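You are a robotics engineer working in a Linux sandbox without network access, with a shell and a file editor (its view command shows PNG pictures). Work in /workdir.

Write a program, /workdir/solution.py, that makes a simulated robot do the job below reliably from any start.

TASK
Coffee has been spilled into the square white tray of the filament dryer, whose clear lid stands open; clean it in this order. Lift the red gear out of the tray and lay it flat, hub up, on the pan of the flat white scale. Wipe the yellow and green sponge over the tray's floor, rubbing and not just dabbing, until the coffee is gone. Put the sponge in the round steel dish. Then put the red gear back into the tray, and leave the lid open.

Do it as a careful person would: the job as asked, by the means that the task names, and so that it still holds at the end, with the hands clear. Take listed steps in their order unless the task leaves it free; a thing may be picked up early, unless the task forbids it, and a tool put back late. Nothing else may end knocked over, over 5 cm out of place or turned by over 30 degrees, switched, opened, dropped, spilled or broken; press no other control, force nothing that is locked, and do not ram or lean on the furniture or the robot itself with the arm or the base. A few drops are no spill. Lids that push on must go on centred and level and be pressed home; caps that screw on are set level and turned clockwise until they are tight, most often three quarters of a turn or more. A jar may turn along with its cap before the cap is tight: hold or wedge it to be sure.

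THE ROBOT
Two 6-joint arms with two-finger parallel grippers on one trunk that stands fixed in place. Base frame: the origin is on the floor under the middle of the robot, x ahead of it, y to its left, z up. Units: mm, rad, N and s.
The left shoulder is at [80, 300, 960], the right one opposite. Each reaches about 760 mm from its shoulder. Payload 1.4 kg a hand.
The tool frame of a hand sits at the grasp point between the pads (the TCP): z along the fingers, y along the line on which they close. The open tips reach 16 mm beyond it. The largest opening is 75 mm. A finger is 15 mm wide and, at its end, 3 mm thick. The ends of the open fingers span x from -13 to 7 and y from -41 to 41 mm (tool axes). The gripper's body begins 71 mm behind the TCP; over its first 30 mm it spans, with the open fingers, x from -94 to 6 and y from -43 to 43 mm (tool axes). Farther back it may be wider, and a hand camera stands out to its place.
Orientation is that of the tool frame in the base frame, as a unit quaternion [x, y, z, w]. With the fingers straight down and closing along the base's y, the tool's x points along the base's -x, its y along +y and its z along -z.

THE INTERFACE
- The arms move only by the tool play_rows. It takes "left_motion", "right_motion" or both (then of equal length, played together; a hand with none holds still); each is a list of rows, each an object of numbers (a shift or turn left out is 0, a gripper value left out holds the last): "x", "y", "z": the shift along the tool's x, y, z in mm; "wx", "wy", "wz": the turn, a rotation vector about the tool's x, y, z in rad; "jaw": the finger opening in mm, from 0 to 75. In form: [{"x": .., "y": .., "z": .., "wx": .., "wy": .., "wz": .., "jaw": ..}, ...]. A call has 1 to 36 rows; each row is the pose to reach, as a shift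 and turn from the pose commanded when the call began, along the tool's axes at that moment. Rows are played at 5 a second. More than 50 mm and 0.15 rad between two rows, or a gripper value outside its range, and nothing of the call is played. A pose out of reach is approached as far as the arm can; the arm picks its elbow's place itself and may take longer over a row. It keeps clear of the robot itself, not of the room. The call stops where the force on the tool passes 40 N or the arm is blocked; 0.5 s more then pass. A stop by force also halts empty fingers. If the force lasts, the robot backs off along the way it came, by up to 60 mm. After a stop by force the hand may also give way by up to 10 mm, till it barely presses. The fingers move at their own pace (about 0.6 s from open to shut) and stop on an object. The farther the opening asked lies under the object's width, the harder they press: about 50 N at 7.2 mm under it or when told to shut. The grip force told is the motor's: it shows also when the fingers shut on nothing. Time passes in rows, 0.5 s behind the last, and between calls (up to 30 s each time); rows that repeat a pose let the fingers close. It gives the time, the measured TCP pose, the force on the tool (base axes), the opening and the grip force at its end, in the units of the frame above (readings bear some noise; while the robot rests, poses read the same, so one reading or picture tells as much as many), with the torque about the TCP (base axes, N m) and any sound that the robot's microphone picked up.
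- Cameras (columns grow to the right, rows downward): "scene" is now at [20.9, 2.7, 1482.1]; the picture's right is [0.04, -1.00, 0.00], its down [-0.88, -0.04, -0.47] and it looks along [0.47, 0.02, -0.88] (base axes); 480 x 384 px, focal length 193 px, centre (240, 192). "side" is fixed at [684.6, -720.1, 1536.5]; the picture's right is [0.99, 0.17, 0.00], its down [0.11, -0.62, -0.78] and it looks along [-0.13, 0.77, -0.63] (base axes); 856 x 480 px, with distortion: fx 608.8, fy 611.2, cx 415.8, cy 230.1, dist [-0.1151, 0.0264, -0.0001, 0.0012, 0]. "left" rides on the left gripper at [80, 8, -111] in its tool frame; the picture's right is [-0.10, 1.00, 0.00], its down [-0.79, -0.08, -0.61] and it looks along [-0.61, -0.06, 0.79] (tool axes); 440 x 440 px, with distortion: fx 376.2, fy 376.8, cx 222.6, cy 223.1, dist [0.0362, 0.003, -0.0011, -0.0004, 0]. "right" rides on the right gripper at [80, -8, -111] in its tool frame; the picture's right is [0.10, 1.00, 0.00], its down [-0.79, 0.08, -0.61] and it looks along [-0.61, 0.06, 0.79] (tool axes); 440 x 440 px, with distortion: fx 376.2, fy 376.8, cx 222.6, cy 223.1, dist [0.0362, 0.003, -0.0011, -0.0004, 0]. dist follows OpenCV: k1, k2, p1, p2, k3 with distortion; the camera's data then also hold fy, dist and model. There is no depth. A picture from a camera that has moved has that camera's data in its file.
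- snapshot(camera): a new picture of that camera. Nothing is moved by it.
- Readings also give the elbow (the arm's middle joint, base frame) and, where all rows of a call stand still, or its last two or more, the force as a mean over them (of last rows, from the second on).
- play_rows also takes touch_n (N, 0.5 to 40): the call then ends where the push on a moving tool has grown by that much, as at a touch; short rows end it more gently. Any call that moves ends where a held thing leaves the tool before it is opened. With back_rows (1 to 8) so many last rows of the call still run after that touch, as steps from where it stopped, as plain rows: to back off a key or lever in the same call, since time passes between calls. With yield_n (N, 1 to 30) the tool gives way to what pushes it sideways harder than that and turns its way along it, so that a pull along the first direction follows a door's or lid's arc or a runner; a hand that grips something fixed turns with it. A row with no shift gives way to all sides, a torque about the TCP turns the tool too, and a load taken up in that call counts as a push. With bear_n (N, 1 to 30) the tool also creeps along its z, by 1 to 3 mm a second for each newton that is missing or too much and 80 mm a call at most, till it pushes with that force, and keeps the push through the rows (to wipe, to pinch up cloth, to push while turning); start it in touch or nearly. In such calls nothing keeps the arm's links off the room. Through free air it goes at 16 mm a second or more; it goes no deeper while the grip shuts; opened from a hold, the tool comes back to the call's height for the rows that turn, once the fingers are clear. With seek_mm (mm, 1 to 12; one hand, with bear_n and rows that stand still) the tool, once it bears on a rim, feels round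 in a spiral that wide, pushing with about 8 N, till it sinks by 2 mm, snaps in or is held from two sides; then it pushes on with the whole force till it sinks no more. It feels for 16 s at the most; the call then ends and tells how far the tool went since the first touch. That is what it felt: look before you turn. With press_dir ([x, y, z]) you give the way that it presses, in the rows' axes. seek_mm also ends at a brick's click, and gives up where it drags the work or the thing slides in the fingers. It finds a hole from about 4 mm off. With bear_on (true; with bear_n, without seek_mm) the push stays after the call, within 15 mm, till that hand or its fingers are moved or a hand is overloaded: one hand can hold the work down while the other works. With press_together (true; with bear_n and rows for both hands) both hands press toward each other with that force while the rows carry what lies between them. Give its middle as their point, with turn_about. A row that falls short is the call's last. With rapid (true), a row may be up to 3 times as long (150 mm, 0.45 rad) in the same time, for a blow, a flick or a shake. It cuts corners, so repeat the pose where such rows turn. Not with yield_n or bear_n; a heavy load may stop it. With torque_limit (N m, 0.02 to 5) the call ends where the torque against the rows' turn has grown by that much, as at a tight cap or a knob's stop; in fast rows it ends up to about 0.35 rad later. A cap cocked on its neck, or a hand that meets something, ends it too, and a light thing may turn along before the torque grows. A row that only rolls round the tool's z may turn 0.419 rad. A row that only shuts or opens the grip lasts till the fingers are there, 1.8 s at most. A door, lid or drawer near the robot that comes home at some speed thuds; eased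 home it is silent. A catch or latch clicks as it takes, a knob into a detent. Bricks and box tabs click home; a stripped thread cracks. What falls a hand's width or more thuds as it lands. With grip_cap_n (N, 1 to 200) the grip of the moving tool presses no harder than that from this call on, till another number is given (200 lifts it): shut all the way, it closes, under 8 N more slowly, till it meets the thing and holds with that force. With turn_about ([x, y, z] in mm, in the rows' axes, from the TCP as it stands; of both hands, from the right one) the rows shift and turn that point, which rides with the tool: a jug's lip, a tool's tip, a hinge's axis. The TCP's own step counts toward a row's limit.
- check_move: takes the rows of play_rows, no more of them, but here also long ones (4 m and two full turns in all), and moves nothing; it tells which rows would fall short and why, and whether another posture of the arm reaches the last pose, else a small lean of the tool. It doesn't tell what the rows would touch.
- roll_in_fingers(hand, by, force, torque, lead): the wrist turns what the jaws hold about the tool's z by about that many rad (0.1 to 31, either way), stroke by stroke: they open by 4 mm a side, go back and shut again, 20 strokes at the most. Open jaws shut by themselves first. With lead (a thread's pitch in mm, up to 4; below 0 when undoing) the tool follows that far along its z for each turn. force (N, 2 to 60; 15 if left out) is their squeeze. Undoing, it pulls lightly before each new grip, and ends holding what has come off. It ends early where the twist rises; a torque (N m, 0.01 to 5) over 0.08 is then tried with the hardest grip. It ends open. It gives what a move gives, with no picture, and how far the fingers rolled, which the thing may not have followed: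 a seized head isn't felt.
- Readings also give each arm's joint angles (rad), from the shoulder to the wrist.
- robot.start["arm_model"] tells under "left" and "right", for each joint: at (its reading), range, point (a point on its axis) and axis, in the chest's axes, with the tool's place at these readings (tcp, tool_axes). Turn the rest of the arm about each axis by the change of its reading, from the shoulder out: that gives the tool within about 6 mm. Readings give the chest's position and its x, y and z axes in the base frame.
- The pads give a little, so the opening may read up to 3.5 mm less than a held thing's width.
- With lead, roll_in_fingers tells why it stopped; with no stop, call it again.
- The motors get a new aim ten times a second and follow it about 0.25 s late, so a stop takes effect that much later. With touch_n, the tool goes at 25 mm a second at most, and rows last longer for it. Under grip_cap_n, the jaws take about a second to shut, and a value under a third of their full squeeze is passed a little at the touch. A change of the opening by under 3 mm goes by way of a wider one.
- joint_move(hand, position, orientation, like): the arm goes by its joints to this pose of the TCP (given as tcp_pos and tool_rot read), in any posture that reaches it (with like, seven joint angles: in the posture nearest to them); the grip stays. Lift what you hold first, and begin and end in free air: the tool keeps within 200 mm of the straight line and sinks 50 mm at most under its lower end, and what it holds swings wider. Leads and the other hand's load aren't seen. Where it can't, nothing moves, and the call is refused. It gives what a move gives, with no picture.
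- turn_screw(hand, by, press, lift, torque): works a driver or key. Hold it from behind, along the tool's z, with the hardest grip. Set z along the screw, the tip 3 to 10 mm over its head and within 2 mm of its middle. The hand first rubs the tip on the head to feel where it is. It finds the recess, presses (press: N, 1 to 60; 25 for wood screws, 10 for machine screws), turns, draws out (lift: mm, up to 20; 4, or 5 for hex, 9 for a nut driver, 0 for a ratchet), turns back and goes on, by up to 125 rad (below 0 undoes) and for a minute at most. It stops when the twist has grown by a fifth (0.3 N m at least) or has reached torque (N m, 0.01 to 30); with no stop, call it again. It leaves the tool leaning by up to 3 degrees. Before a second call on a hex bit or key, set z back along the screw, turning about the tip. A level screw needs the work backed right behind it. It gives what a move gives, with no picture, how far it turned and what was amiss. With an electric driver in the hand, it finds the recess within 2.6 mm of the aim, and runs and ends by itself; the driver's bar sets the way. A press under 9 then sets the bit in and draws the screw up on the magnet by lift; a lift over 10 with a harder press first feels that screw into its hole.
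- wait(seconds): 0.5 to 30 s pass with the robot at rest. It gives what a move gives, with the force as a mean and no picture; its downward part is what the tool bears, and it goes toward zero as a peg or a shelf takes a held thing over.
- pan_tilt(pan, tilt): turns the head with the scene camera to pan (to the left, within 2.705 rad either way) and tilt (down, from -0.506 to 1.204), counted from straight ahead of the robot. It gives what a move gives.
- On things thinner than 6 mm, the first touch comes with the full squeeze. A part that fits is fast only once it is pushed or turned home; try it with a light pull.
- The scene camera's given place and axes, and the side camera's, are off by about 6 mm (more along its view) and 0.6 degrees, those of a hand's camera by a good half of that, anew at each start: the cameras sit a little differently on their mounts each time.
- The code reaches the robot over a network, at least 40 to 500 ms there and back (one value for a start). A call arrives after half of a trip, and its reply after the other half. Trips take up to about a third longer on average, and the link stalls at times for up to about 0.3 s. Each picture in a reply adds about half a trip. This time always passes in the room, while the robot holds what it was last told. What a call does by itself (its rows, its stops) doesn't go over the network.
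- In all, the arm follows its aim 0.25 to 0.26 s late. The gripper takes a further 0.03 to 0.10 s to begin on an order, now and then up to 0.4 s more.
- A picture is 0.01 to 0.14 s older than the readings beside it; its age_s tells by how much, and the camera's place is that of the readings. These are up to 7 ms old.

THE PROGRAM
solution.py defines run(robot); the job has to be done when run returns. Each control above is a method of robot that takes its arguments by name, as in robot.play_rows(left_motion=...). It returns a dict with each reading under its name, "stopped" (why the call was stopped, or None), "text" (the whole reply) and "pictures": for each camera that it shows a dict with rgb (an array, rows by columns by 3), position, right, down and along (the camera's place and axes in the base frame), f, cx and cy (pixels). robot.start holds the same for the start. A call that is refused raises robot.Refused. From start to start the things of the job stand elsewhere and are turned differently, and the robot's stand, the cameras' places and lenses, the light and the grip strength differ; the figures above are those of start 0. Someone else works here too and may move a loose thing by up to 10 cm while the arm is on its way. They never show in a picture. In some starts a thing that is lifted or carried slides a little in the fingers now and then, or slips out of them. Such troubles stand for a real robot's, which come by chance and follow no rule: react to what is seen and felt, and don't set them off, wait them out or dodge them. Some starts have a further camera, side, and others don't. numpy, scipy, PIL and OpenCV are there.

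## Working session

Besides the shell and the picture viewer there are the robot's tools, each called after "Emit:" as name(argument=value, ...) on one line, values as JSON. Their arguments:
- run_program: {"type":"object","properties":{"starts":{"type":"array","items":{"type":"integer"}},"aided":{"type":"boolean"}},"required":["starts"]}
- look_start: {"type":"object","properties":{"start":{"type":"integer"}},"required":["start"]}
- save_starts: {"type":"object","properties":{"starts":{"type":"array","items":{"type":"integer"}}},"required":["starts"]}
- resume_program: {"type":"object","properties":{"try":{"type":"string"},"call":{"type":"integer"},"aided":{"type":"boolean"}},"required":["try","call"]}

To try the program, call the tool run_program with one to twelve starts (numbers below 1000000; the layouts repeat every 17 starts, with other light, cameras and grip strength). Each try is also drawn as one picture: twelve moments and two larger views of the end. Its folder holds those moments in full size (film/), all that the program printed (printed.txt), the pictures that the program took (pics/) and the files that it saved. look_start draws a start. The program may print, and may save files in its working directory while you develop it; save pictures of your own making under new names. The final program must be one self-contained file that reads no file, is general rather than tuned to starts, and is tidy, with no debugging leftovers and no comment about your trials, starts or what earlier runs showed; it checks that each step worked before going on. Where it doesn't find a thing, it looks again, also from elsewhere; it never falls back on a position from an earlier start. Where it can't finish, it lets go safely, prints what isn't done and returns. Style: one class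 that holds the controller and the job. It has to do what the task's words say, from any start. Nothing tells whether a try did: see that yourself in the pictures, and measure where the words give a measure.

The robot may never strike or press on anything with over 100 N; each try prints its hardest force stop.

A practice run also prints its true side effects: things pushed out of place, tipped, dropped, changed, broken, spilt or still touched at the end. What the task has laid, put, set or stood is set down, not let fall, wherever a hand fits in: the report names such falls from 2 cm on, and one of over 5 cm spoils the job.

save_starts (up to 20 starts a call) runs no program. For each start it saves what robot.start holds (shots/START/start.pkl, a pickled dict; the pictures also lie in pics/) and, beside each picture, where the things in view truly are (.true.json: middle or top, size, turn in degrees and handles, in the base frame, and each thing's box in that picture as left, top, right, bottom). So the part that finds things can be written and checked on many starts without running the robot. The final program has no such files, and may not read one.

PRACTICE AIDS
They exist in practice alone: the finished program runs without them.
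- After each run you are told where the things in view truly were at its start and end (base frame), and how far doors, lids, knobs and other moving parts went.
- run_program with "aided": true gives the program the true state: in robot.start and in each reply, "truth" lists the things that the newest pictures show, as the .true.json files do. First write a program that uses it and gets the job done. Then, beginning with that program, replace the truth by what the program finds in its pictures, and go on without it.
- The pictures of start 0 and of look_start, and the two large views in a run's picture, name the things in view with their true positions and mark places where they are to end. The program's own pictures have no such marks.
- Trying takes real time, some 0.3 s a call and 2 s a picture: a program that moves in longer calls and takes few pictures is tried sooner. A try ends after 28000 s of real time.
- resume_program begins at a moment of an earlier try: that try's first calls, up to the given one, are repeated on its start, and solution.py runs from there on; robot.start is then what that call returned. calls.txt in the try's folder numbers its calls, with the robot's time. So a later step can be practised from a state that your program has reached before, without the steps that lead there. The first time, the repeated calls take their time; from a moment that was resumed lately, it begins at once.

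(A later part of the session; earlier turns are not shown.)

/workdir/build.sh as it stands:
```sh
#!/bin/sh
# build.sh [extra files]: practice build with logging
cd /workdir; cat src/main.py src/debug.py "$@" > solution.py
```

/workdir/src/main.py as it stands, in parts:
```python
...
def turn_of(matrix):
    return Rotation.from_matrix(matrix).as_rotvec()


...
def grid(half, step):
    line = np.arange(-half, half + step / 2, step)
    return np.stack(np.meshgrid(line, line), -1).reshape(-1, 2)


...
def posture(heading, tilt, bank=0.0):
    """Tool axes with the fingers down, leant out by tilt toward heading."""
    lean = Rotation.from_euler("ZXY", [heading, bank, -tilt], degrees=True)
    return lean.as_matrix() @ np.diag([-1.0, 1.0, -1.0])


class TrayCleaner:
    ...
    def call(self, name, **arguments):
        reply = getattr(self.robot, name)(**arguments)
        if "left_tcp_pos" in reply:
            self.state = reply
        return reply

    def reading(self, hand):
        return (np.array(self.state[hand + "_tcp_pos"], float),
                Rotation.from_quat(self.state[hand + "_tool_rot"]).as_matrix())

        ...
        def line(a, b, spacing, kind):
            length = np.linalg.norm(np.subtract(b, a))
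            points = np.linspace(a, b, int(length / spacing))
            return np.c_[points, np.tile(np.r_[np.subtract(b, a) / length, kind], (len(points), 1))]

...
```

```bash
cd /workdir; awk '/register<wipe/{f=1} f' runs/007_start202/log.txt | grep -v "snap" | cut -c1-190 | head -95
```

```text
78 142.6s r register<wipe to [501.,-4.,944.] d 381.00 err [1.1,-2.2,7.4] 1.10 F [-5.9,-4.6,-2.5] jaw 74.80 0.20 
    calibrate_mount True [-1.2,1.8,-5.7]
    fit_tray 0.74
    register [9.8,-6.9,-4.] [1.9,2.1,-3.4]
    coffee 812 [2.3,1.1,0.]
80 150.6s r park<wipe to [330.,-347.,946.] d 380.00 err [4.,1.3,-1.2] 1.10 F [2.1,0.2,0.1] jaw 74.80 0.00 
    find sponge [540.5,-138.1,760.] 162.41
    best_pose 3.67 [532.9,-135.6,783.] head -17.59 tilt 36.00 gap 27.42 342.41 36 8.00 36.71
82 154.9s r take_sponge<with_sponge to [500.,-125.,890.] d 281.00 err [-3.6,-2.9,1.4] 0.40 F [-3.3,-2.9,-0.1] jaw 74.80 0.00 
    fit_outline [541.,-132.8,754.8] [1.3,1.9,-18.8] 0.75 tool [34.8,9.9,139.6]
    fit_outline [541.,-132.8,754.8] [1.3,1.9,-18.8] 0.75 tool [34.9,9.9,139.6]
84 158.4s r take_sponge<with_sponge to [533.,-130.,828.] d 74.00 err [-0.9,3.5,1.2] 0.20 F [-4.7,-2.9,0.4] jaw 74.80 0.10 
85 160.2s r take_sponge<with_sponge to [533.,-130.,828.] d 4.00 err [3.3,1.,1.8] 0.90 F [1.,0.5,1.2] jaw 74.80 0.00 
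86 162.0s r take_sponge<with_sponge to [533.,-130.,828.] d 4.00 err [1.2,-0.1,0.5] 0.30 F [-0.3,0.5,0.7] jaw 74.80 0.10 
    fit_outline [544.2,-135.8,756.9] [1.1,1.7,-18.6] 0.82 tool [33.4,-2.3,64.]
88 164.8s r take_sponge<with_sponge to [537.,-133.,808.] d 21.00 err [-0.1,1.,3.] 0.40 F [-0.2,1.4,1.5] jaw 74.80 0.10 
    fit_outline [544.9,-136.6,756.4] [1.1,1.6,-18.8] 0.99 tool [24.8,-1.5,49.4]
    fit_outline [544.9,-136.6,756.4] [1.1,1.6,-18.8] 0.99 tool [24.8,-1.5,49.4]
90 167.6s r take_sponge<with_sponge to [537.,-134.,791.] d 20.00 err [-0.6,-1.4,0.5] 0.40 F [-0.8,1.1,2.7] jaw 74.80 0.10 
91 169.6s r take_sponge<with_sponge to [537.,-134.,779.] d 13.00 err [-0.7,-1.2,-3.1] 0.70 F [-0.6,0.1,2.2] jaw 74.80 0.20 
92 171.5s r take_sponge<with_sponge to [537.,-134.,779.] d 3.00 err [-0.5,-1.,-3.6] 0.50 F [1.7,1.1,1.] jaw 74.70 0.10 
93 173.3s r take_sponge<with_sponge to [537.,-134.,779.] d 4.00 err [-0.6,-1.1,-3.2] 0.50 F [2.7,2.6,-1.3] jaw 74.80 0.10 
    grip 95 36.00 37.70 8.60 [538.,-133.7,778.3] stopped in row 3 (right hand): the held thing left the tool; the commanded pose is now the measured one
96 179.1s r rise<take_sponge to [538.,-134.,900.] d 122.00 err [-1.,-1.,-10.5] 1.20 F [0.6,-0.4,-1.9] jaw 36.30 8.90 
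97 180.9s r rise<take_sponge to [538.,-134.,900.] d 11.00 err [0.5,-0.3,2.7] 0.20 F [2.2,1.2,-0.6] jaw 36.30 8.70 
98 184.2s r carry_sponge<rub to [565.,57.,900.] d 193.00 err [2.,-1.7,14.7] 1.70 F [-8.1,-4.3,-1.9] jaw 36.30 9.20 
99 186.0s r carry_sponge<rub to [565.,57.,900.] d 15.00 err [1.,0.4,1.7] 0.50 F [1.3,0.7,2.] jaw 36.30 8.60 
100 188.5s r rub<with_sponge to [565.,57.,844.] d 58.00 err [-1.5,-0.3,-9.4] 1.20 F [5.8,3.1,0.3] jaw 36.30 9.30 
103 195.7s r rub<with_sponge to [567.,59.,829.] d 0.00 err [8.6,6.5,1.6] 3.50 F [3.9,2.2,0.2] jaw 37.70 8.80 stopped in row 14 (right hand): the held thing left the tool; the commanded pose 
104 198.2s r rise<with_sponge to [576.,66.,900.] d 70.00 err [-2.4,-1.7,1.9] 0.70 F [-6.2,-5.4,-1.8] jaw 37.10 8.80 
105 200.0s r carry_sponge<rub to [565.,57.,900.] d 11.00 err [-0.1,0.2,-1.8] 0.10 F [-6.8,-5.4,-1.3] jaw 37.10 8.30 
106 202.5s r rub<with_sponge to [565.,57.,844.] d 54.00 err [-2.2,-0.5,-9.2] 1.00 F [1.8,1.8,-1.1] jaw 37.10 9.10 
109 211.9s r rub<with_sponge to [568.,60.,829.] d 0.00 err [14.8,8.3,-1.4] 4.70 F [3.8,2.,6.9] jaw 37.40 9.10 
110 216.3s r rub<with_sponge to [583.,68.,828.] d 0.00 err [2.8,2.4,-0.1] 1.00 F [3.7,1.7,9.] jaw 37.40 9.20 
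112 218.9s r rise<rub to [586.,70.,900.] d 72.00 err [-3.5,-3.6,-50.3] 0.40 F [3.5,1.7,1.9] jaw 37.40 9.40 
113 220.4s r rise<rub to [586.,70.,900.] d 51.00 err [-15.,-11.,-52.7] 3.80 F [-7.7,-6.,0.] jaw 36.80 8.80 
114 221.9s r rise<rub to [586.,70.,900.] d 56.00 err [-21.1,-15.6,-72.7] 6.70 F [0.9,0.7,-2.4] jaw 36.80 8.20 
115 223.4s r rise<rub to [586.,70.,900.] d 77.00 err [-14.6,-9.6,-49.] 3.70 F [-0.2,-0.9,-3.3] jaw 36.80 8.50 
116 225.0s r rise<rub to [586.,70.,900.] d 52.00 err [-13.4,-9.1,-37.9] 2.70 F [0.2,-1.3,-4.1] jaw 36.80 8.90 
    best_pose 3.60 [694.5,-79.4,791.9] head 19.12 tilt 48.00 gap 9.01
117 226.5s r rise<carry_sponge to [572.,61.,900.] d 38.00 err [0.1,0.4,-31.3] 0.50 F [-1.8,-2.3,-1.7] jaw 36.80 8.80 
118 227.9s r rise<carry_sponge to [572.,61.,900.] d 31.00 err [-0.4,-0.3,-24.8] 0.70 F [-0.2,0.,-1.] jaw 36.80 8.20 
119 229.3s r rise<carry_sponge to [572.,61.,900.] d 25.00 err [0.3,0.6,-5.7] 2.30 F [-4.5,-3.1,0.6] jaw 36.80 9.20 
120 232.4s r carry_sponge<with_sponge to [694.,-79.,900.] d 187.00 err [-3.6,3.5,2.8] 0.50 F [0.2,-0.5,1.7] jaw 36.80 8.50 
121 235.4s l register<inspect_tray to [516.,123.,944.] d 289.00 err [2.5,1.7,4.8] 1.10 F [4.6,-1.3,3.6] jaw 74.70 0.10 
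    calibrate_mount True [1.2,0.9,6.7]
    fit_tray 0.81
    register [6.5,-7.6,-0.7] [-2.2,-2.1,3.2]
    coffee 9 [-28.7,-0.2,0.]
123 242.7s l park<inspect_tray to [297.,312.,959.] d 290.00 err [3.5,-1.3,-2.1] 1.30 F [4.,-0.3,0.1] jaw 74.70 0.10 
124 245.7s r carry_sponge<rub to [547.,73.,900.] d 208.00 err [4.1,-3.8,-1.8] 0.90 F [-6.9,-5.4,-1.9] jaw 36.80 8.90 
125 248.1s r rub<with_sponge to [547.,73.,844.] d 55.00 err [-1.6,-0.3,-8.5] 0.90 F [5.7,4.1,0.2] jaw 36.80 8.80 
128 257.5s r rub<with_sponge to [549.,76.,830.] d 0.00 err [12.6,11.4,-1.4] 4.80 F [4.6,2.1,7.1] jaw 37.20 8.70 
129 262.0s r rub<with_sponge to [562.,88.,828.] d 0.00 err [3.1,3.2,-0.4] 1.00 F [3.2,1.2,7.9] jaw 37.20 8.40 
131 264.8s r rise<rub to [565.,91.,900.] d 72.00 err [-7.2,-6.,-43.5] 2.50 F [-2.9,-3.,2.9] jaw 37.20 9.10 
132 266.2s r rise<rub to [565.,91.,900.] d 45.00 err [-15.8,-12.9,-62.4] 6.10 F [1.4,0.9,-1.7] jaw 37.20 8.00 
133 267.8s r rise<rub to [565.,91.,900.] d 66.00 err [-14.1,-11.8,-46.1] 4.70 F [-0.3,-0.5,-3.1] jaw 37.20 8.80 
134 269.2s r rise<rub to [565.,91.,900.] d 50.00 err [-10.3,-9.1,-36.3] 3.10 F [0.2,-0.2,-2.4] jaw 37.20 8.30 
135 270.6s r rise<rub to [565.,91.,900.] d 39.00 err [-10.5,-8.8,-32.2] 2.80 F [-0.3,0.6,-2.5] jaw 37.20 8.60 
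    best_pose 3.60 [694.5,-79.4,791.9] head 19.12 tilt 48.00 gap 9.01
136 272.1s r rise<carry_sponge to [554.,82.,900.] d 32.00 err [0.,0.5,-26.6] 0.40 F [0.8,0.1,-1.7] jaw 37.20 8.60 
137 273.6s r rise<carry_sponge to [554.,82.,900.] d 27.00 err [-0.5,-0.2,-22.4] 0.40 F [0.,-0.5,-1.9] jaw 37.20 8.80 
138 275.0s r rise<carry_sponge to [554.,82.,900.] d 22.00 err [-1.3,-0.7,-18.6] 0.50 F [1.7,0.6,-4.] jaw 37.20 8.30 
139 276.4s r rise<carry_sponge to [554.,82.,900.] d 19.00 err [-2.8,-1.9,-14.4] 0.30 F [0.7,1.1,-2.4] jaw 37.20 8.50 
140 277.9s r rise<carry_sponge to [554.,82.,900.] d 15.00 err [-3.8,-3.,-12.6] 0.00 F [0.3,-0.3,-2.3] jaw 37.20 9.20 
141 281.1s r carry_sponge<with_sponge to [694.,-79.,900.] d 215.00 err [-4.4,3.5,13.7] 0.90 F [-8.3,-2.9,-2.1] jaw 37.20 8.90 
142 284.2s l register<inspect_tray to [516.,123.,944.] d 288.00 err [-0.7,4.2,3.5] 1.10 F [2.3,-0.2,1.1] jaw 74.70 0.00 
    calibrate_mount True [1.,0.5,7.]
    fit_tray 0.80
    register [6.9,-7.2,-0.1] [-2.1,-2.1,3.2]
    coffee 0 
144 290.7s l park<inspect_tray to [297.,313.,960.] d 287.00 err [4.4,0.8,-2.4] 1.10 F [2.2,-0.9,0.1] jaw 74.70 0.10 
    best_pose 3.60 [694.5,-79.4,791.9] head 19.12 tilt 48.00 gap 9.01
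145 292.7s r carry_sponge<lower_into_dish to [694.,-79.,900.] d 15.00 err [0.5,1.6,3.2] 0.70 F [2.4,1.,0.5] jaw 37.20 8.60 
    spot_dish [716.2,-94.2,772.]
    best_pose 3.60 [704.9,-97.,791.9] head 17.42 tilt 48.00 gap 9.01
147 296.3s r carry_sponge<lower_into_dish to [705.,-97.,900.] d 22.00 err [-0.,-0.2,0.1] 0.30 F [-7.2,-2.1,-1.9] jaw 37.20 8.30 
    spot_dish [711.7,-77.7,772.]
    best_pose 3.60 [700.4,-80.8,791.9] head 18.84 tilt 48.00 gap 9.01
149 299.9s r carry_sponge<lower_into_dish to [700.,-81.,900.] d 17.00 err [3.1,-5.6,1.4] 0.50 F [-5.3,-2.3,-0.1] jaw 37.20 8.40 
    spot_dish [711.7,-77.7,772.]
151 304.6s r lower_into_dish<with_sponge to [700.,-81.,810.] d 92.00 err [-1.7,1.4,2.5] 0.50 F [1.,-0.6,1.2] jaw 37.20 8.00 
152 306.6s r touch_down<lower_into_dish to [700.,-81.,804.] d 8.00 err [0.5,1.,-1.9] 0.10 F [2.1,0.8,0.9] jaw 37.20 8.20 
153 308.6s r touch_down<lower_into_dish to [700.,-81.,794.] d 8.00 err [2.1,1.3,5.3] 0.90 F [-0.6,-0.3,1.2] jaw 37.00 8.80 
154 310.6s r touch_down<lower_into_dish to [700.,-81.,792.] d 8.00 err [2.5,1.,6.2] 1.00 F [-2.3,-1.3,2.9] jaw 37.00 9.20 
155 312.6s r touch_down<lower_into_dish to [700.,-81.,790.] d 8.00 err [3.6,0.7,5.4] 1.00 F [-7.5,-2.5,4.2] jaw 37.00 9.20 
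    grip 158 75.00 74.90 0.00 [702.3,-80.2,792.] None
159 318.7s r rise<let_go to [702.,-80.,890.] d 98.00 err [-1.3,-1.5,-13.4] 1.90 F [-8.7,-2.4,-0.5] jaw 74.90 0.00 
160 320.6s r rise<let_go to [702.,-80.,890.] d 14.00 err [-4.2,-1.9,-20.7] 2.60 F [11.6,3.6,0.5] jaw 74.90 0.00 
161 322.6s r rise<let_go to [702.,-80.,890.] d 21.00 err [-0.3,0.1,2.3] 0.00 F [2.2,0.3,-0.4] jaw 74.90 0.20 
162 326.4s r park<lower_into_dish to [330.,-347.,946.] d 461.00 err [3.7,1.8,-2.2] 1.70 F [4.,1.2,0.] jaw 74.90 0.10 
    find sponge [712.3,-74.2,772.] 20.06
    find gear [373.8,161.4,778.]
    best_pose 26.00 [371.,164.2,804.6] head -45.00 tilt 26.00 gap 90.62
165 331.2s l take_gear<put_gear to [360.,176.,890.] d 165.00 err [-1.2,2.4,3.6] 0.80 F [0.2,-0.4,3.2] jaw 35.70 0.10 
```

```bash
cd /workdir; cat dev/kin.py | head -60; python3 - <<'E'
import pickle,numpy as np
np.set_printoptions(precision=2,suppress=True,linewidth=200)
L=pickle.load(open('runs/007_start203/log.pkl','rb'))
for tag,r in L[22:36]:
    if 'left_tcp_pos' in r: print(tag,r['left_tcp_pos'],r['left_joint angles'],r['left_ft_force'],(r.get('stopped') or '')[:400])
L=pickle.load(open('runs/007_start202/log.pkl','rb'))
for tag,r in L[99:121]:
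    if 'left_tcp_pos' in r: print(tag,r['right_tcp_pos'],r['right_joint angles'],r['right_ft_force'])
print(L[109][1]['text'][:700]); print(L[103][1]['text'][:500])
E
```

```text
import numpy as np, pickle
from scipy.spatial.transform import Rotation as Rot
def fk(model,q,chest=(0,0,960.)):
    R=np.eye(3);t=np.zeros(3);pts=[]
    for a,p,ax,qq in zip(model['at'],model['point'],model['axis'],q):
        ax=np.array(ax,float);p=np.array(p,float)
        pts.append(R@p+t+chest)
        if np.linalg.norm(ax)<.5: continue
        r=Rot.from_rotvec(ax/np.linalg.norm(ax)*(qq-a)).as_matrix()
        t=t+R@(p-r@p);R=R@r
    return R@np.array(model['tcp'])+t+chest, R@np.array(model['tool_axes']).T, pts
def tool(psi,th,roll=0):
    """heading psi, outward tilt th, bank about the heading (deg)"""
    D=np.diag([-1.,1,-1])
    return (Rot.from_euler('z',psi,degrees=True)*Rot.from_euler('x',roll,degrees=True)*Rot.from_euler('y',-th,degrees=True)).as_matrix()@D
L1,L2,L3,L4,OFF=264.0,252.2,74.0,166.4,43.7
def ik(hand,p,R):
    base=np.array([60.,300 if hand=='left' else -300,960])
    C=p-L4*R[:,2]-OFF*R[:,0]-base
    az=np.arctan2(C[1],C[0]);u=np.array([np.cos(az),np.sin(az),0]);n=np.array([-u[1],u[0],0])
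    z=R[:,2];yaw=np.arcsin(z@n);d=z-(z@n)*n;d/=np.linalg.norm(d)
    W=C-L3*d;r=W@u-20;h=W[2];D=np.hypot(r,h)
    a5=np.cross(d,n)
    roll=np.arctan2(np.cross(a5,-R[:,0])@z,a5@-R[:,0])
    if D>=L1+L2: return dict(slack=L1+L2-D,yaw=np.degrees(yaw),roll=np.degrees(roll),pitch=None)
    e1=np.arctan2(h,r)+np.arccos((L1**2+D*D-L2**2)/(2*L1*D))
    e2=np.arctan2(h,r)-np.arccos((L2**2+D*D-L1**2)/(2*L2*D))
    e3=np.arctan2(d[2],d@u)
    return dict(slack=L1+L2-D,yaw=np.degrees(yaw),roll=np.degrees(roll),pitch=np.degrees(e2-e3),e1=np.degrees(e1),e2=np.degrees(e2))
if __name__=='__main__':
    for i in (0,3,11):
        s=pickle.load(open(f'shots/{i}/start.pkl','rb'))
        for h in('left','right'):
            m=s['arm_model'][h];p,R,pts=fk(m,s[h+'_joint angles'])
            print(h,np.round(p,1),s[h+'_tcp_pos'],s[h+'_joint angles'],np.degrees(s[h+'_joint angles']).round(1)); print(ik(h,p,R))
            P=np.array(m['point']);print(np.linalg.norm(P[3]-P[1]),np.linalg.norm(P[4]-P[3]))
    print(np.degrees(m['range']))
22 take_gear<put_gear [600.7, 90.6, 857.9] [0.349, 1.051, 0.0, 0.768, 0.831, 1.395, -0.424] [-2.0, 0.1, -2.5] 
24 touch_down<take_gear [602.2, 89.6, 857.6] [0.351, 1.052, 0.0, 0.768, 0.822, 1.395, -0.424] [-6.0, 2.6, -0.2] 
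25 touch_down<take_gear [602.1, 91.2, 848.2] [0.347, 1.056, 0.0, 0.798, 0.794, 1.391, -0.424] [6.7, -3.3, 0.1] 
27 grip<take_gear [601.6, 91.2, 848.8] [0.347, 1.052, 0.0, 0.801, 0.794, 1.389, -0.424] [-1.9, 0.3, -1.3] 
28 rise<carry_gear [603.4, 90.1, 920.7] [0.347, 1.073, 0.0, 0.485, 1.058, 1.388, -0.426] [-12.2, 4.5, -3.6] 
29 rise<carry_gear [589.7, 94.6, 879.4] [0.349, 1.147, 0.0, 0.473, 1.11, 1.389, -0.426] [12.5, -4.9, -0.5] stopped in row 4 (left hand): the force on the tool passed its limit at 40 N (the readings are from after the stop); the commanded pose is now the measured one
30 grip<let_go [591.1, 94.5, 883.6] [0.347, 1.129, 0.0, 0.496, 1.093, 1.389, -0.426] [7.9, -2.8, 0.9] 
31 rise<let_go [575.8, 99.5, 875.2] [0.349, 1.155, 0.0, 0.463, 1.176, 1.388, -0.426] [6.3, -2.9, -0.5] stopped in row 4 (left hand): the force on the tool passed its limit at 40 N (the readings are from after the stop); the commanded pose is now the measured one
33 rise<park [569.7, 99.7, 872.9] [0.349, 1.159, 0.0, 0.461, 1.201, 1.381, -0.428] [0.9, 0.2, -1.9] stopped in row 3 (left hand): the force on the tool passed its limit at 40 N (the readings are from after the stop); the commanded pose is now the measured one
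34 park<put_gear [295.3, 319.4, 967.7] [-0.049, -0.052, 0.0, 1.913, 1.192, 1.593, -0.096] [3.6, -0.3, 3.2] 
99 carry_sponge<rub [556.1, 64.1, 906.0] [0.611, 1.066, 0.0, 0.611, 0.796, 1.487, -0.01] [1.3, 0.7, 2.0]
100 rub<with_sponge [553.6, 63.4, 838.6] [0.613, 1.087, 0.0, 0.827, 0.586, 1.487, -0.009] [5.8, 3.1, 0.3]
101 rub<with_sponge [557.3, 66.2, 833.1] [0.613, 1.086, 0.0, 0.862, 0.525, 1.487, -0.009] [5.8, 3.8, 4.6]
103 rub<with_sponge [565.9, 72.7, 834.7] [0.614, 1.077, 0.0, 0.902, 0.433, 1.487, -0.012] [3.9, 2.2, 0.2]
104 rise<with_sponge [563.5, 71.0, 906.2] [0.614, 1.056, 0.0, 0.654, 0.714, 1.487, -0.014] [-6.2, -5.4, -1.8]
105 carry_sponge<rub [555.0, 63.9, 902.5] [0.611, 1.066, 0.0, 0.621, 0.791, 1.487, -0.007] [-6.8, -5.4, -1.3]
106 rub<with_sponge [552.9, 63.2, 838.8] [0.613, 1.08, 0.0, 0.841, 0.576, 1.487, -0.007] [1.8, 1.8, -1.1]
107 rub<with_sponge [558.1, 66.5, 833.4] [0.613, 1.079, 0.0, 0.881, 0.504, 1.487, -0.005] [1.9, 1.0, 3.9]
109 rub<with_sponge [572.9, 74.8, 832.0] [0.606, 1.089, 0.0, 0.908, 0.386, 1.47, -0.01] [3.8, 2.0, 6.9]
110 rub<with_sponge [575.7, 77.2, 831.9] [0.606, 1.094, 0.0, 0.908, 0.363, 1.47, -0.009] [3.7, 1.7, 9.0]
112 rise<rub [572.2, 73.6, 854.0] [0.609, 1.265, 0.0, 0.419, 0.799, 1.491, -0.01] [3.5, 1.7, 1.9]
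113 rise<rub [560.7, 66.2, 851.6] [0.611, 1.274, 0.0, 0.389, 0.883, 1.491, -0.009] [-7.7, -6.0, 0.0]
114 rise<rub [554.6, 61.6, 831.6] [0.611, 1.374, 0.0, 0.244, 0.979, 1.491, -0.01] [0.9, 0.7, -2.4]
115 rise<rub [561.1, 67.6, 855.3] [0.613, 1.344, 0.0, 0.232, 0.967, 1.494, -0.01] [-0.2, -0.9, -3.3]
116 rise<rub [562.3, 68.1, 866.4] [0.613, 1.328, 0.0, 0.225, 0.972, 1.494, -0.01] [0.2, -1.3, -4.1]
117 rise<carry_sponge [562.4, 68.5, 873.0] [0.613, 1.29, 0.0, 0.281, 0.948, 1.494, -0.01] [-1.8, -2.3, -1.7]
118 rise<carry_sponge [561.9, 67.8, 879.5] [0.613, 1.279, 0.0, 0.278, 0.958, 1.494, -0.01] [-0.2, 0.0, -1.0]
119 rise<carry_sponge [562.6, 68.7, 898.6] [0.613, 1.227, 0.0, 0.318, 0.941, 1.494, -0.01] [-4.5, -3.1, 0.6]
120 carry_sponge<with_sponge [681.0, -69.0, 907.1] [0.346, 1.094, 0.0, 0.661, 0.51, 1.545, 0.059] [0.2, -0.5, 1.7]
time_s: 211.9
left_tcp_pos: [289.9, 319.1, 960.7]
left_tool_rot: [-0.021, 0.999, -0.027, -0.012]
left_ft_force: [-0.3, -0.7, -0.7]
left_wrist_torque: [-0.01, 0.01, 0.0]
left_opening: 35.9
left_grip_force: 0.0
left_joint angles: [-0.108, 0.04, 0.0, 1.868, 1.264, 1.518, -0.066]
left_elbow: [90.2, 301.8, 1225.1]
right_tcp_pos: [572.9, 74.8, 832.0]
right_tool_rot: [-0.298, 0.878, 0.154, 0.34]
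right_ft_force: [3.8, 2.0, 6.9]
right_wrist_torque: [0.0, 0.08, 0.11]
right_opening: 37.4
right_grip_force: 9.1
right_joint angles: [0.606, 1.089, 0.0, 0.908, 0.386, 1.47, -0.01]
right_elbow: [267.9, -155.8, 1081.2]
right joints allow a turn about the tool's z of: [2.094, -2.094]
chest position: [-0.2, -0.1
time_s: 195.7
left_tcp_pos: [290.0, 319.0, 960.7]
left_tool_rot: [-0.021, 0.999, -0.027, -0.012]
left_ft_force: [0.3, 0.0, -0.1]
left_wrist_torque: [-0.02, 0.0, 0.0]
left_opening: 35.9
left_grip_force: 0.2
left_joint angles: [-0.106, 0.04, 0.0, 1.868, 1.264, 1.518, -0.066]
left_elbow: [90.2, 301.8, 1225.1]
right_tcp_pos: [565.9, 72.7, 834.7]
right_tool_rot: [-0.301, 0.883, 0.142, 0.329]
right_ft_force: [3.9, 2.2, 0.2]
right_wrist_torque: [-0.07, 0.09, 0.01]
right_opening: 37.7
right_grip_force: 
```

```bash
cd /workdir; sed -n 1,6p runs/007_start202/calls.txt | cut -c1-300; python3 - <<'E'
import pickle,numpy as np
np.set_printoptions(precision=3,suppress=True,linewidth=200)
L=pickle.load(open('runs/007_start202/log.pkl','rb'))
print(L[109][1]['text'][700:]); print(L[101][1]['text'][700:])
s=L[0][1]
for h in ('left','right'):
    m=s['arm_model'][h]
    for k in m: print(h,k,np.array(m[k]).round(3).tolist())
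E
```

```text
1 2.1 s play_rows
2 4.4 s play_rows
3 6.0 s pan_tilt
4 7.7 s wait
5 8.2 s snapshot
6 9.1 s snapshot
, 960.1]
chest axes: [[1.0, 0.0, 0.0002], [0.0, 1.0, 0.0001], [-0.0002, -0.0001, 1.0]]
head pan, tilt: [-0.002, 0.949]
 allow a turn about the tool's z of: [2.094, -2.094]
chest position: [-0.1, -0.1, 960.1]
chest axes: [[1.0, 0.0, 0.0002], [0.0, 1.0, 0.0001], [-0.0002, -0.0001, 1.0]]
head pan, tilt: [-0.002, 0.949]
left at [0.004, 0.465, 0.0, 1.62, 1.071, 1.578, -0.004]
left range [[-2.583, 3.019], [-1.536, 2.059], [0.0, 0.0], [0.035, 3.054], [-1.536, 1.536], [0.035, 3.107], [-2.059, 2.059]]
left point [[60.0, 300.0, -40.9], [80.0, 299.9, 0.0], [80.0, 299.9, 0.0], [198.4, 299.4, 235.9], [441.2, 298.3, 167.6], [479.6, 298.2, 93.0], [439.6, 298.6, 58.3]]
left axis [[0.0, 0.0, -1.0], [0.004, 1.0, 0.0], [0.0, 0.0, 0.0], [0.004, 1.0, 0.0], [0.004, 1.0, 0.0], [1.0, -0.004, -0.015], [0.015, -0.008, 1.0]]Traceback (most recent call last):
  File "<stdin>", line 8, in <module>
numpy._core._exceptions._UFuncOutputCastingError: Cannot cast ufunc 'multiply' output from dtype('float64') to dtype('bool') with casting rule 'same_kind'
```

```bash
cd /workdir; cat > dev/jk.py <<'E'
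import numpy as np
from scipy.spatial.transform import Rotation
UPPER, FORE, LINK, HAND, SET = 264.0, 252.2, 74.0, 166.4, 43.7
SH={'left':np.array([60.,300,960]),'right':np.array([60.,-300,960])}
M=np.array([[0,0,1.],[0,1,0],[-1,0,0]])
def ik(hand,place,axes):
    wrist=place-axes@[SET,0,HAND]-SH[hand]
    swing=np.arctan2(wrist[1],wrist[0])
    c,s=np.cos(swing),np.sin(swing)
    local=np.array([[c,s,0],[-s,c,0],[0,0,1]])@axes@M.T
    dip=np.arctan2(-local[2,0],local[0,0]); yaw=np.arcsin(local[1,0]); roll=np.arctan2(-local[1,2],local[1,1])
    out,up=np.hypot(*wrist[:2])-20-LINK*np.cos(dip), wrist[2]+LINK*np.sin(dip)
    bend=np.arccos(np.clip((out**2+up**2-UPPER**2-FORE**2)/(2*UPPER*FORE),-1,1))
    lift=np.arctan2(-up,out)-np.arctan2(FORE*np.sin(bend),UPPER+FORE*np.cos(bend))
    return np.array([swing,lift,bend,dip-lift-bend,yaw,roll])
def fk(hand,q):
    dips=np.cumsum(q[1:4]); L=np.array([UPPER,FORE,LINK])
    out=20+L@np.cos(dips)
    axes=Rotation.from_euler('Z',q[0]).as_matrix()@Rotation.from_euler('YZX',[dips[2],q[4],q[5]]).as_matrix()@M
    return SH[hand]+[out*np.cos(q[0]),out*np.sin(q[0]),-L@np.sin(dips)]+axes@[SET,0,HAND],axes
def jac(hand,q):
    p,R=fk(hand,q);J=[]
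    for e in np.eye(6)*1e-5:
        p2,R2=fk(hand,q+e);J.append(np.r_[(p2-p)/1000,Rotation.from_matrix(R2@R.T).as_rotvec()]/1e-5)
    return np.array(J).T
if __name__=='__main__':
    import pickle
    np.set_printoptions(precision=4,suppress=True,linewidth=200)
    for run in ('007_start201','007_start202','007_start203','007_start210'):
      L=pickle.load(open(f'runs/{run}/log.pkl','rb'))
      for h in SH:
        D=[];E=[]
        for tag,r in L:
            if 'left_tcp_pos' not in r: continue
            p=np.array(r[h+'_tcp_pos']);R=Rotation.from_quat(r[h+'_tool_rot']).as_matrix()
            q=ik(h,p,R);j=np.array(r[h+'_joint angles'])[[0,1,3,4,5,6]]
            D.append(q-j*[-1,1,1,1,-1,1]);p2,R2=fk(h,q);E.append(np.abs(p2-p).max()+np.abs(R2-R).max()*100)
            last=(q,j)
        D=np.array(D);print(run,h,D.mean(0),D.std(0),max(E))
    print(last)
E
python3 dev/jk.py
```

```text
007_start201 left [ 0.0001 -1.5717 -0.2391  0.24    1.421   0.4428] [0.0008 0.0011 0.0016 0.0015 0.0382 0.1035] 2.9398705692074145e-13
007_start201 right [-0.2501 -1.571  -0.2405  0.2412  1.5704  0.001 ] [0.0296 0.0011 0.0013 0.0009 0.0008 0.0007] 2.9398705692074145e-13
007_start202 left [ 0.0004 -1.572  -0.2388  0.2399  1.3678  0.4026] [0.0008 0.0012 0.0019 0.0015 0.1453 0.3033] 2.80109269112927e-13
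007_start202 right [ 0.3479 -1.5754 -0.2312  0.2361  1.5705  0.0003] [0.6736 0.012  0.0247 0.013  0.001  0.0011] 0.05707088086263612
007_start203 left [ 0.0003 -1.5718 -0.2386  0.2396  1.4428  0.5869] [0.0008 0.0015 0.0026 0.0019 0.12   0.1715] 2.9398705692074145e-13
007_start203 right [-0.2573 -1.5725 -0.2396  0.2413  1.5715  0.0005] [0.0374 0.0002 0.0003 0.0005 0.0002 0.0005] 2.2604140781368187e-13
007_start210 left [ 0.0003 -1.5731 -0.2356  0.2379  1.056   0.7843] [0.0006 0.0025 0.0051 0.0032 0.253  0.3264] 2.6068036618198676e-13
007_start210 right [-0.2618 -1.5718 -0.2391  0.2404  1.5708  0.0007] [0.047  0.0007 0.0009 0.0007 0.0005 0.0009] 2.828848266744899e-13
(array([-0.1358, -1.4324,  1.569 ,  1.4358, -0.0022, -0.1318]), array([-0.136,  0.14 ,  1.81 ,  1.194,  1.573, -0.133]))
```

```bash
cd /workdir; cat > src/e3.py <<'E'

E
sed -n '/^UPPER/,/^def jac/p' dev/jk.py | sed '$d' >> src/e3.py
cat >> src/e3.py <<'E'
def experiment(c):
    rng=np.random.default_rng(1);h='right'
    aim=c.reading(h);data=[]
    def go(p,R):
        nonlocal aim
        goal=np.r_[(p-aim[0])@aim[1],turn_of(aim[1].T@R)]
        n=int(np.ceil(max(np.linalg.norm(goal[:3])/35,np.linalg.norm(goal[3:])/.13,1)))
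        sh=np.r_[0.3/n,(np.arange(1,n)+.05)/n,1-.25/n,1,1]
        r=c.call('play_rows',right_motion=[dict(zip(("x","y","z","wx","wy","wz"),map(float,s*goal))) for s in sh])
        aim=c.reading(h) if r['stopped'] else (p,R)
        data.append((aim,c.reading(h),r['right_ft_force'],r['right_wrist_torque'],r['stopped']))
    for k in range(14):
        while True:
            p=np.array([rng.uniform(450,820),rng.uniform(-520,-380),rng.uniform(800,920)]);R=posture(rng.uniform(-30,20),rng.uniform(15,65))
            q=ik(h,p,R)
            if .45<q[2]<1.2 and abs(q[3])<1.4: break
        go(p,R)
        for j in range(4):
            d=rng.normal(size=3)*[4,4,10]
            if ik(h,p+d,R)[2]>.35: p=p+d;go(p,R)
    _pickle.dump(data,open('lag.pkl','wb'))
E
./build.sh src/e3.py
```

```text
(no output)
```

Emit:
run_program(starts=[201,203,210], aided=true)

```text
start 201: the program ran to its end; ended at 117 s after 70 calls; force stops 0; side effects: none; picture: runs/008_start201/film.png
truly, at the start (base frame, mm): printed gear middle [530.0, 99.0, 818.0], turned -45.0 degrees; parts scale pan top [356.0, 151.0, 778.0], turned -45.0 degrees; sponge middle [503.0, -197.0, 776.0]; marble dish middle [688.0, -168.0, 781.0], turned -138.0 degrees; dryer chamber top [530.0, 35.0, 809.0], turned -45.0 degrees; printed bearing block middle [361.0, 346.0, 771.0], turned -45.0 degrees; printer stop key middle [508.0, 353.0, 790.0], slid to -0.0 (shut 0.0, open 2.0); parts scale middle [343.0, 138.0, 769.0], turned -45.0 degrees; build plate middle [488.0, 488.0, 847.0], turned -45.0 degrees; bed carriage middle [488.0, 488.0, 836.0], slid to 0.0 (shut 0.0, open 130.0); filament dryer lid middle [632.0, 137.0, 940.0], turned to 105.0 degrees (shut 0.0, open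 105.0); filament spool middle [216.0, 499.0, 782.0], turned -25.0 degrees; parts scale tare button middle [321.0, 38.0, 779.0], slid to -0.0 (shut 0.0, open 2.0); filament printer middle [553.0, 522.0, 943.0], turned -45.0 degrees; print head middle [531.0, 531.0, 1017.0], slid to 0.0 (shut -60.0, open 60.0); print head cable middle [561.0, 456.0, 1094.0]
truly, at the end (base frame, mm): printed gear middle [530.0, 99.0, 818.0], turned -45.0 degrees; parts scale pan top [356.0, 151.0, 778.0], turned -45.0 degrees; sponge middle [503.0, -197.0, 776.0]; marble dish middle [688.0, -168.0, 781.0], turned -138.0 degrees; dryer chamber top [530.0, 35.0, 809.0], turned -45.0 degrees; printed bearing block middle [361.0, 346.0, 771.0], turned -45.0 degrees; printer stop key middle [508.0, 353.0, 790.0], slid to -0.0 (shut 0.0, open 2.0); parts scale middle [343.0, 138.0, 769.0], turned -45.0 degrees; build plate middle [488.0, 488.0, 847.0], turned -45.0 degrees; bed carriage middle [488.0, 488.0, 836.0], slid to 0.0 (shut 0.0, open 130.0); filament spool middle [216.0, 499.0, 782.0], turned -25.0 degrees; filament dryer lid middle [632.0, 137.0, 940.0], turned to 105.0 degrees (shut 0.0, open 105.0); filament printer middle [553.0, 522.0, 943.0], turned -45.0 degrees; parts scale tare button middle [321.0, 38.0, 779.0], slid to -0.0 (shut 0.0, open 2.0); print head middle [531.0, 531.0, 1017.0], slid to 0.0 (shut -60.0, open 60.0); print head cable middle [561.0, 456.0, 1094.0]
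truly, parts that move: printer stop key slides from 0 (shut) to 2 (open) mm: -0 at the start, -0 to -0 on the way, -0 at the end; bed carriage slides from 0 (shut) to 130 (open) mm: 0 at the start, 0 to 0 on the way, 0 at the end; filament dryer lid turns from 0 (shut) to 105 (open) degrees: 105 at the start, 105 to 105 on the way, 105 at the end; parts scale tare button slides from 0 (shut) to 2 (open) mm: -0 at the start, -0 to -0 on the way, -0 at the end; print head slides from -60 (shut) to 60 (open) mm: 0 at the start, 0 to 0 on the way, 0 at the end

start 203: the program ran to its end; ended at 117 s after 70 calls; force stops 0; side effects: none; picture: runs/008_start203/film.png
truly, at the start (base frame, mm): printed gear middle [601.0, 99.0, 818.0], turned -45.0 degrees; parts scale pan top [426.0, 151.0, 778.0], turned -45.0 degrees; sponge middle [531.0, -153.0, 776.0]; marble dish middle [700.0, -225.0, 781.0], turned 123.0 degrees; dryer chamber top [601.0, 35.0, 809.0], turned -45.0 degrees; printed bearing block middle [431.0, 346.0, 771.0], turned -45.0 degrees; print key middle [554.0, 378.0, 790.0], slid to -0.0 (shut 0.0, open 2.0); parts scale middle [414.0, 138.0, 769.0], turned -45.0 degrees; printer stop key middle [579.0, 353.0, 790.0], slid to -0.0 (shut 0.0, open 2.0); build plate middle [559.0, 488.0, 847.0], turned -45.0 degrees; filament spool middle [286.0, 499.0, 782.0], turned -25.0 degrees; bed carriage middle [559.0, 488.0, 836.0], slid to 0.0 (shut 0.0, open 130.0); parts scale tare button middle [392.0, 38.0, 779.0], slid to -0.0 (shut 0.0, open 2.0); glue stick middle [378.0, 612.0, 808.0], turned -45.0 degrees; filament printer middle [624.0, 522.0, 943.0], turned -45.0 degrees; print head middle [601.0, 531.0, 1017.0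], slid to 0.0 (shut -60.0, open 60.0)
truly, at the end (base frame, mm): printed gear middle [601.0, 99.0, 818.0], turned -45.0 degrees; parts scale pan top [426.0, 151.0, 778.0], turned -45.0 degrees; sponge middle [531.0, -153.0, 776.0]; marble dish middle [700.0, -225.0, 781.0], turned 123.0 degrees; dryer chamber top [601.0, 35.0, 809.0], turned -45.0 degrees; printed bearing block middle [431.0, 346.0, 771.0], turned -45.0 degrees; print key middle [554.0, 378.0, 790.0], slid to -0.0 (shut 0.0, open 2.0); parts scale middle [414.0, 138.0, 769.0], turned -45.0 degrees; printer stop key middle [579.0, 353.0, 790.0], slid to -0.0 (shut 0.0, open 2.0); build plate middle [559.0, 488.0, 847.0], turned -45.0 degrees; filament spool middle [286.0, 499.0, 782.0], turned -25.0 degrees; bed carriage middle [559.0, 488.0, 836.0], slid to 0.0 (shut 0.0, open 130.0); parts scale tare button middle [392.0, 38.0, 779.0], slid to -0.0 (shut 0.0, open 2.0); glue stick middle [378.0, 612.0, 808.0], turned -45.0 degrees; filament printer middle [624.0, 522.0, 943.0], turned -45.0 degrees; print head middle [601.0, 531.0, 1017.0], slid to 0.0 (shut -60.0, open 60.0)
truly, parts that move: print key slides from 0 (shut) to 2 (open) mm: -0 at the start, -0 to -0 on the way, -0 at the end; printer stop key slides from 0 (shut) to 2 (open) mm: -0 at the start, -0 to -0 on the way, -0 at the end; bed carriage slides from 0 (shut) to 130 (open) mm: 0 at the start, 0 to 0 on the way, 0 at the end; parts scale tare button slides from 0 (shut) to 2 (open) mm: -0 at the start, -0 to -0 on the way, -0 at the end; print head slides from -60 (shut) to 60 (open) mm: 0 at the start, 0 to 0 on the way, 0 at the end

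start 210: the program ran to its end; ended at 107 s after 70 calls; force stops 0; side effects: none; picture: runs/008_start210/film.png
truly, at the start (base frame, mm): printed gear middle [636.0, 134.0, 818.0], turned -45.0 degrees; parts scale pan top [462.0, 186.0, 778.0], turned -45.0 degrees; sponge middle [646.0, -194.0, 776.0]; marble dish middle [795.0, -107.0, 781.0], turned 125.0 degrees; dryer chamber top [636.0, 71.0, 809.0], turned -45.0 degrees; printed bearing block middle [467.0, 382.0, 771.0], turned -45.0 degrees; parts scale middle [449.0, 173.0, 769.0], turned -45.0 degrees; parts scale tare button middle [427.0, 74.0, 779.0], slid to -0.0 (shut 0.0, open 2.0); filament spool middle [322.0, 534.0, 782.0], turned -25.0 degrees; build plate middle [594.0, 523.0, 847.0], turned -45.0 degrees; bed carriage middle [594.0, 523.0, 836.0], slid to 0.0 (shut 0.0, open 130.0); filament dryer middle [636.0, 71.0, 802.0], turned -45.0 degrees; glue stick middle [414.0, 647.0, 808.0], turned -45.0 degrees; filament dryer lid middle [738.0, 172.0, 940.0], turned to 105.0 degrees (shut 0.0, open 105.0); filament printer middle [659.0, 557.0, 943.0], turned -45.0 degrees; print head middle [637.0, 566.0, 1017.0], slid to 0.0 (shut -60.0, open 60.0)
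truly, at the end (base frame, mm): printed gear middle [636.0, 134.0, 818.0], turned -45.0 degrees; parts scale pan top [462.0, 186.0, 778.0], turned -45.0 degrees; sponge middle [646.0, -194.0, 776.0]; marble dish middle [795.0, -107.0, 781.0], turned 125.0 degrees; dryer chamber top [636.0, 71.0, 809.0], turned -45.0 degrees; printed bearing block middle [467.0, 382.0, 771.0], turned -45.0 degrees; parts scale middle [449.0, 173.0, 769.0], turned -45.0 degrees; parts scale tare button middle [427.0, 74.0, 779.0], slid to -0.0 (shut 0.0, open 2.0); filament spool middle [322.0, 534.0, 782.0], turned -25.0 degrees; build plate middle [594.0, 523.0, 847.0], turned -45.0 degrees; bed carriage middle [594.0, 523.0, 836.0], slid to 0.0 (shut 0.0, open 130.0); filament dryer middle [636.0, 71.0, 802.0], turned -45.0 degrees; glue stick middle [414.0, 647.0, 808.0], turned -45.0 degrees; filament dryer lid middle [738.0, 172.0, 940.0], turned to 105.0 degrees (shut 0.0, open 105.0); filament printer middle [659.0, 557.0, 943.0], turned -45.0 degrees; print head middle [637.0, 566.0, 1017.0], slid to 0.0 (shut -60.0, open 60.0)
truly, parts that move: parts scale tare button slides from 0 (shut) to 2 (open) mm: -0 at the start, -0 to -0 on the way, -0 at the end; bed carriage slides from 0 (shut) to 130 (open) mm: 0 at the start, 0 to 0 on the way, 0 at the end; filament dryer lid turns from 0 (shut) to 105 (open) degrees: 105 at the start, 105 to 105 on the way, 105 at the end; print head slides from -60 (shut) to 60 (open) mm: 0 at the start, 0 to 0 on the way, 0 at the end
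```

```bash
cd /workdir; cat > dev/lagfit.py <<'E'
import sys;sys.path.insert(0,'dev')
from jk import *
import pickle,matplotlib;matplotlib.use('Agg');import matplotlib.pyplot as plt
np.set_printoptions(precision=4,suppress=True,linewidth=200)
fig,ax=plt.subplots(3,6,figsize=(18,9))
for i,s in enumerate((201,203,210)):
    D=pickle.load(open(f'runs/008_start{s}/lag.pkl','rb'))
    qc=np.array([ik('right',*d[0]) for d in D]);q=np.array([ik('right',*d[1]) for d in D])
    tau=np.array([jac('right',qq).T@np.r_[d[2],d[3]] for qq,d in zip(q,D)])
    lag=qc-q;dq=np.diff(q,axis=0,prepend=q[:1])
    for j in range(6):
        k=np.polyfit(lag[:,j],tau[:,j],1)
        ax[i,j].scatter(np.arcsinh(dq[:,j]/.005),lag[:,j],c=np.arange(len(q)),s=14);ax[i,j].grid();ax[i,j].set_title(f'{s} j{j} k={k[0]:.0f}')
        m=np.abs(dq[:,j])>.006
        f=np.polyfit(np.sign(dq[m,j]),lag[m,j],1)
        print(s,j,'k',k.round(2),'fric,sag',f,'res',np.std(lag[m,j]-np.polyval(f,np.sign(dq[m,j]))).round(4))
plt.tight_layout();plt.savefig('v/a.png',dpi=80)
E
python3 dev/lagfit.py
```

```text
Traceback (most recent call last):
  File "/workdir/dev/lagfit.py", line 3, in <module>
    import pickle,matplotlib;matplotlib.use('Agg');import matplotlib.pyplot as plt
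    ^^^^^^^^^^^^^^^^^^^^^^^^
ModuleNotFoundError: No module named 'matplotlib'
```

```bash
cd /workdir; cat > dev/lagfit.py <<'E'
import sys;sys.path.insert(0,'dev')
from jk import *
import pickle,cv2
np.set_printoptions(precision=4,suppress=True,linewidth=200)
im=np.full((750,1500,3),255,np.uint8)
for i,s in enumerate((201,203,210)):
    D=pickle.load(open(f'runs/008_start{s}/lag.pkl','rb'))
    qc=np.array([ik('right',*d[0]) for d in D]);q=np.array([ik('right',*d[1]) for d in D])
    tau=np.array([jac('right',qq).T@np.r_[d[2],d[3]] for qq,d in zip(q,D)])
    lag=qc-q;dq=np.diff(q,axis=0,prepend=q[:1])
    for j in range(6):
        k=np.polyfit(lag[:,j],tau[:,j],1)
        cx,cy=125+250*j,125+250*i
        cv2.rectangle(im,(cx-124,cy-124),(cx+124,cy+124),(0,0,0));cv2.line(im,(cx,cy-124),(cx,cy+124),(200,200,200))
        for t in (-.02,0,.02):cv2.line(im,(cx-124,int(cy+t*3000)),(cx+124,int(cy+t*3000)),(200,200,200))
        for a,b in zip(dq[:,j],lag[:,j]): cv2.circle(im,(int(cx+22*np.arcsinh(a/.005)),int(cy-3000*b)),2,(200,0,0),-1)
        m=np.abs(dq[:,j])>.006
        f=np.polyfit(np.sign(dq[m,j]),lag[m,j],1)
        print(s,j,'k',k.round(2),'fric,sag',f,'res',np.std(lag[m,j]-np.polyval(f,np.sign(dq[m,j]))).round(4))
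cv2.imwrite('v/a.png',im)
E
python3 dev/lagfit.py
```

```text
201 0 k [-62.46  -0.01] fric,sag [ 0.0039 -0.0008] res 0.0012
201 1 k [11.6   0.33] fric,sag [ 0.0144 -0.0003] res 0.0082
201 2 k [-90.26  -0.01] fric,sag [ 0.0083 -0.0026] res 0.0075
201 3 k [65.84  0.2 ] fric,sag [ 0.0067 -0.0001] res 0.006
201 4 k [4.32 0.03] fric,sag [ 0.0068 -0.0016] res 0.0025
201 5 k [-9.96  0.02] fric,sag [ 0.0029 -0.001 ] res 0.0016
203 0 k [-61.8    0.08] fric,sag [0.0048 0.0004] res 0.0015
203 1 k [11.82  0.3 ] fric,sag [0.0152 0.0028] res 0.007
203 2 k [-64.73  -0.31] fric,sag [ 0.0082 -0.0086] res 0.01
203 3 k [43.85 -0.01] fric,sag [0.0058 0.0051] res 0.0072
203 4 k [5.91 0.04] fric,sag [0.0069 0.    ] res 0.0025
203 5 k [-9.74  0.03] fric,sag [ 0.0064 -0.0007] res 0.0023
210 0 k [-63.94   0.11] fric,sag [0.0033 0.0003] res 0.0015
210 1 k [12.55  0.37] fric,sag [ 0.012 -0.001] res 0.008
210 2 k [-42.14   0.18] fric,sag [ 0.0072 -0.0022] res 0.0112
210 3 k [18.84  0.13] fric,sag [0.0063 0.0007] res 0.0086
210 4 k [8.5  0.04] fric,sag [0.0054 0.0002] res 0.003
210 5 k [-8.26  0.03] fric,sag [0.0058 0.0006] res 0.0027
```

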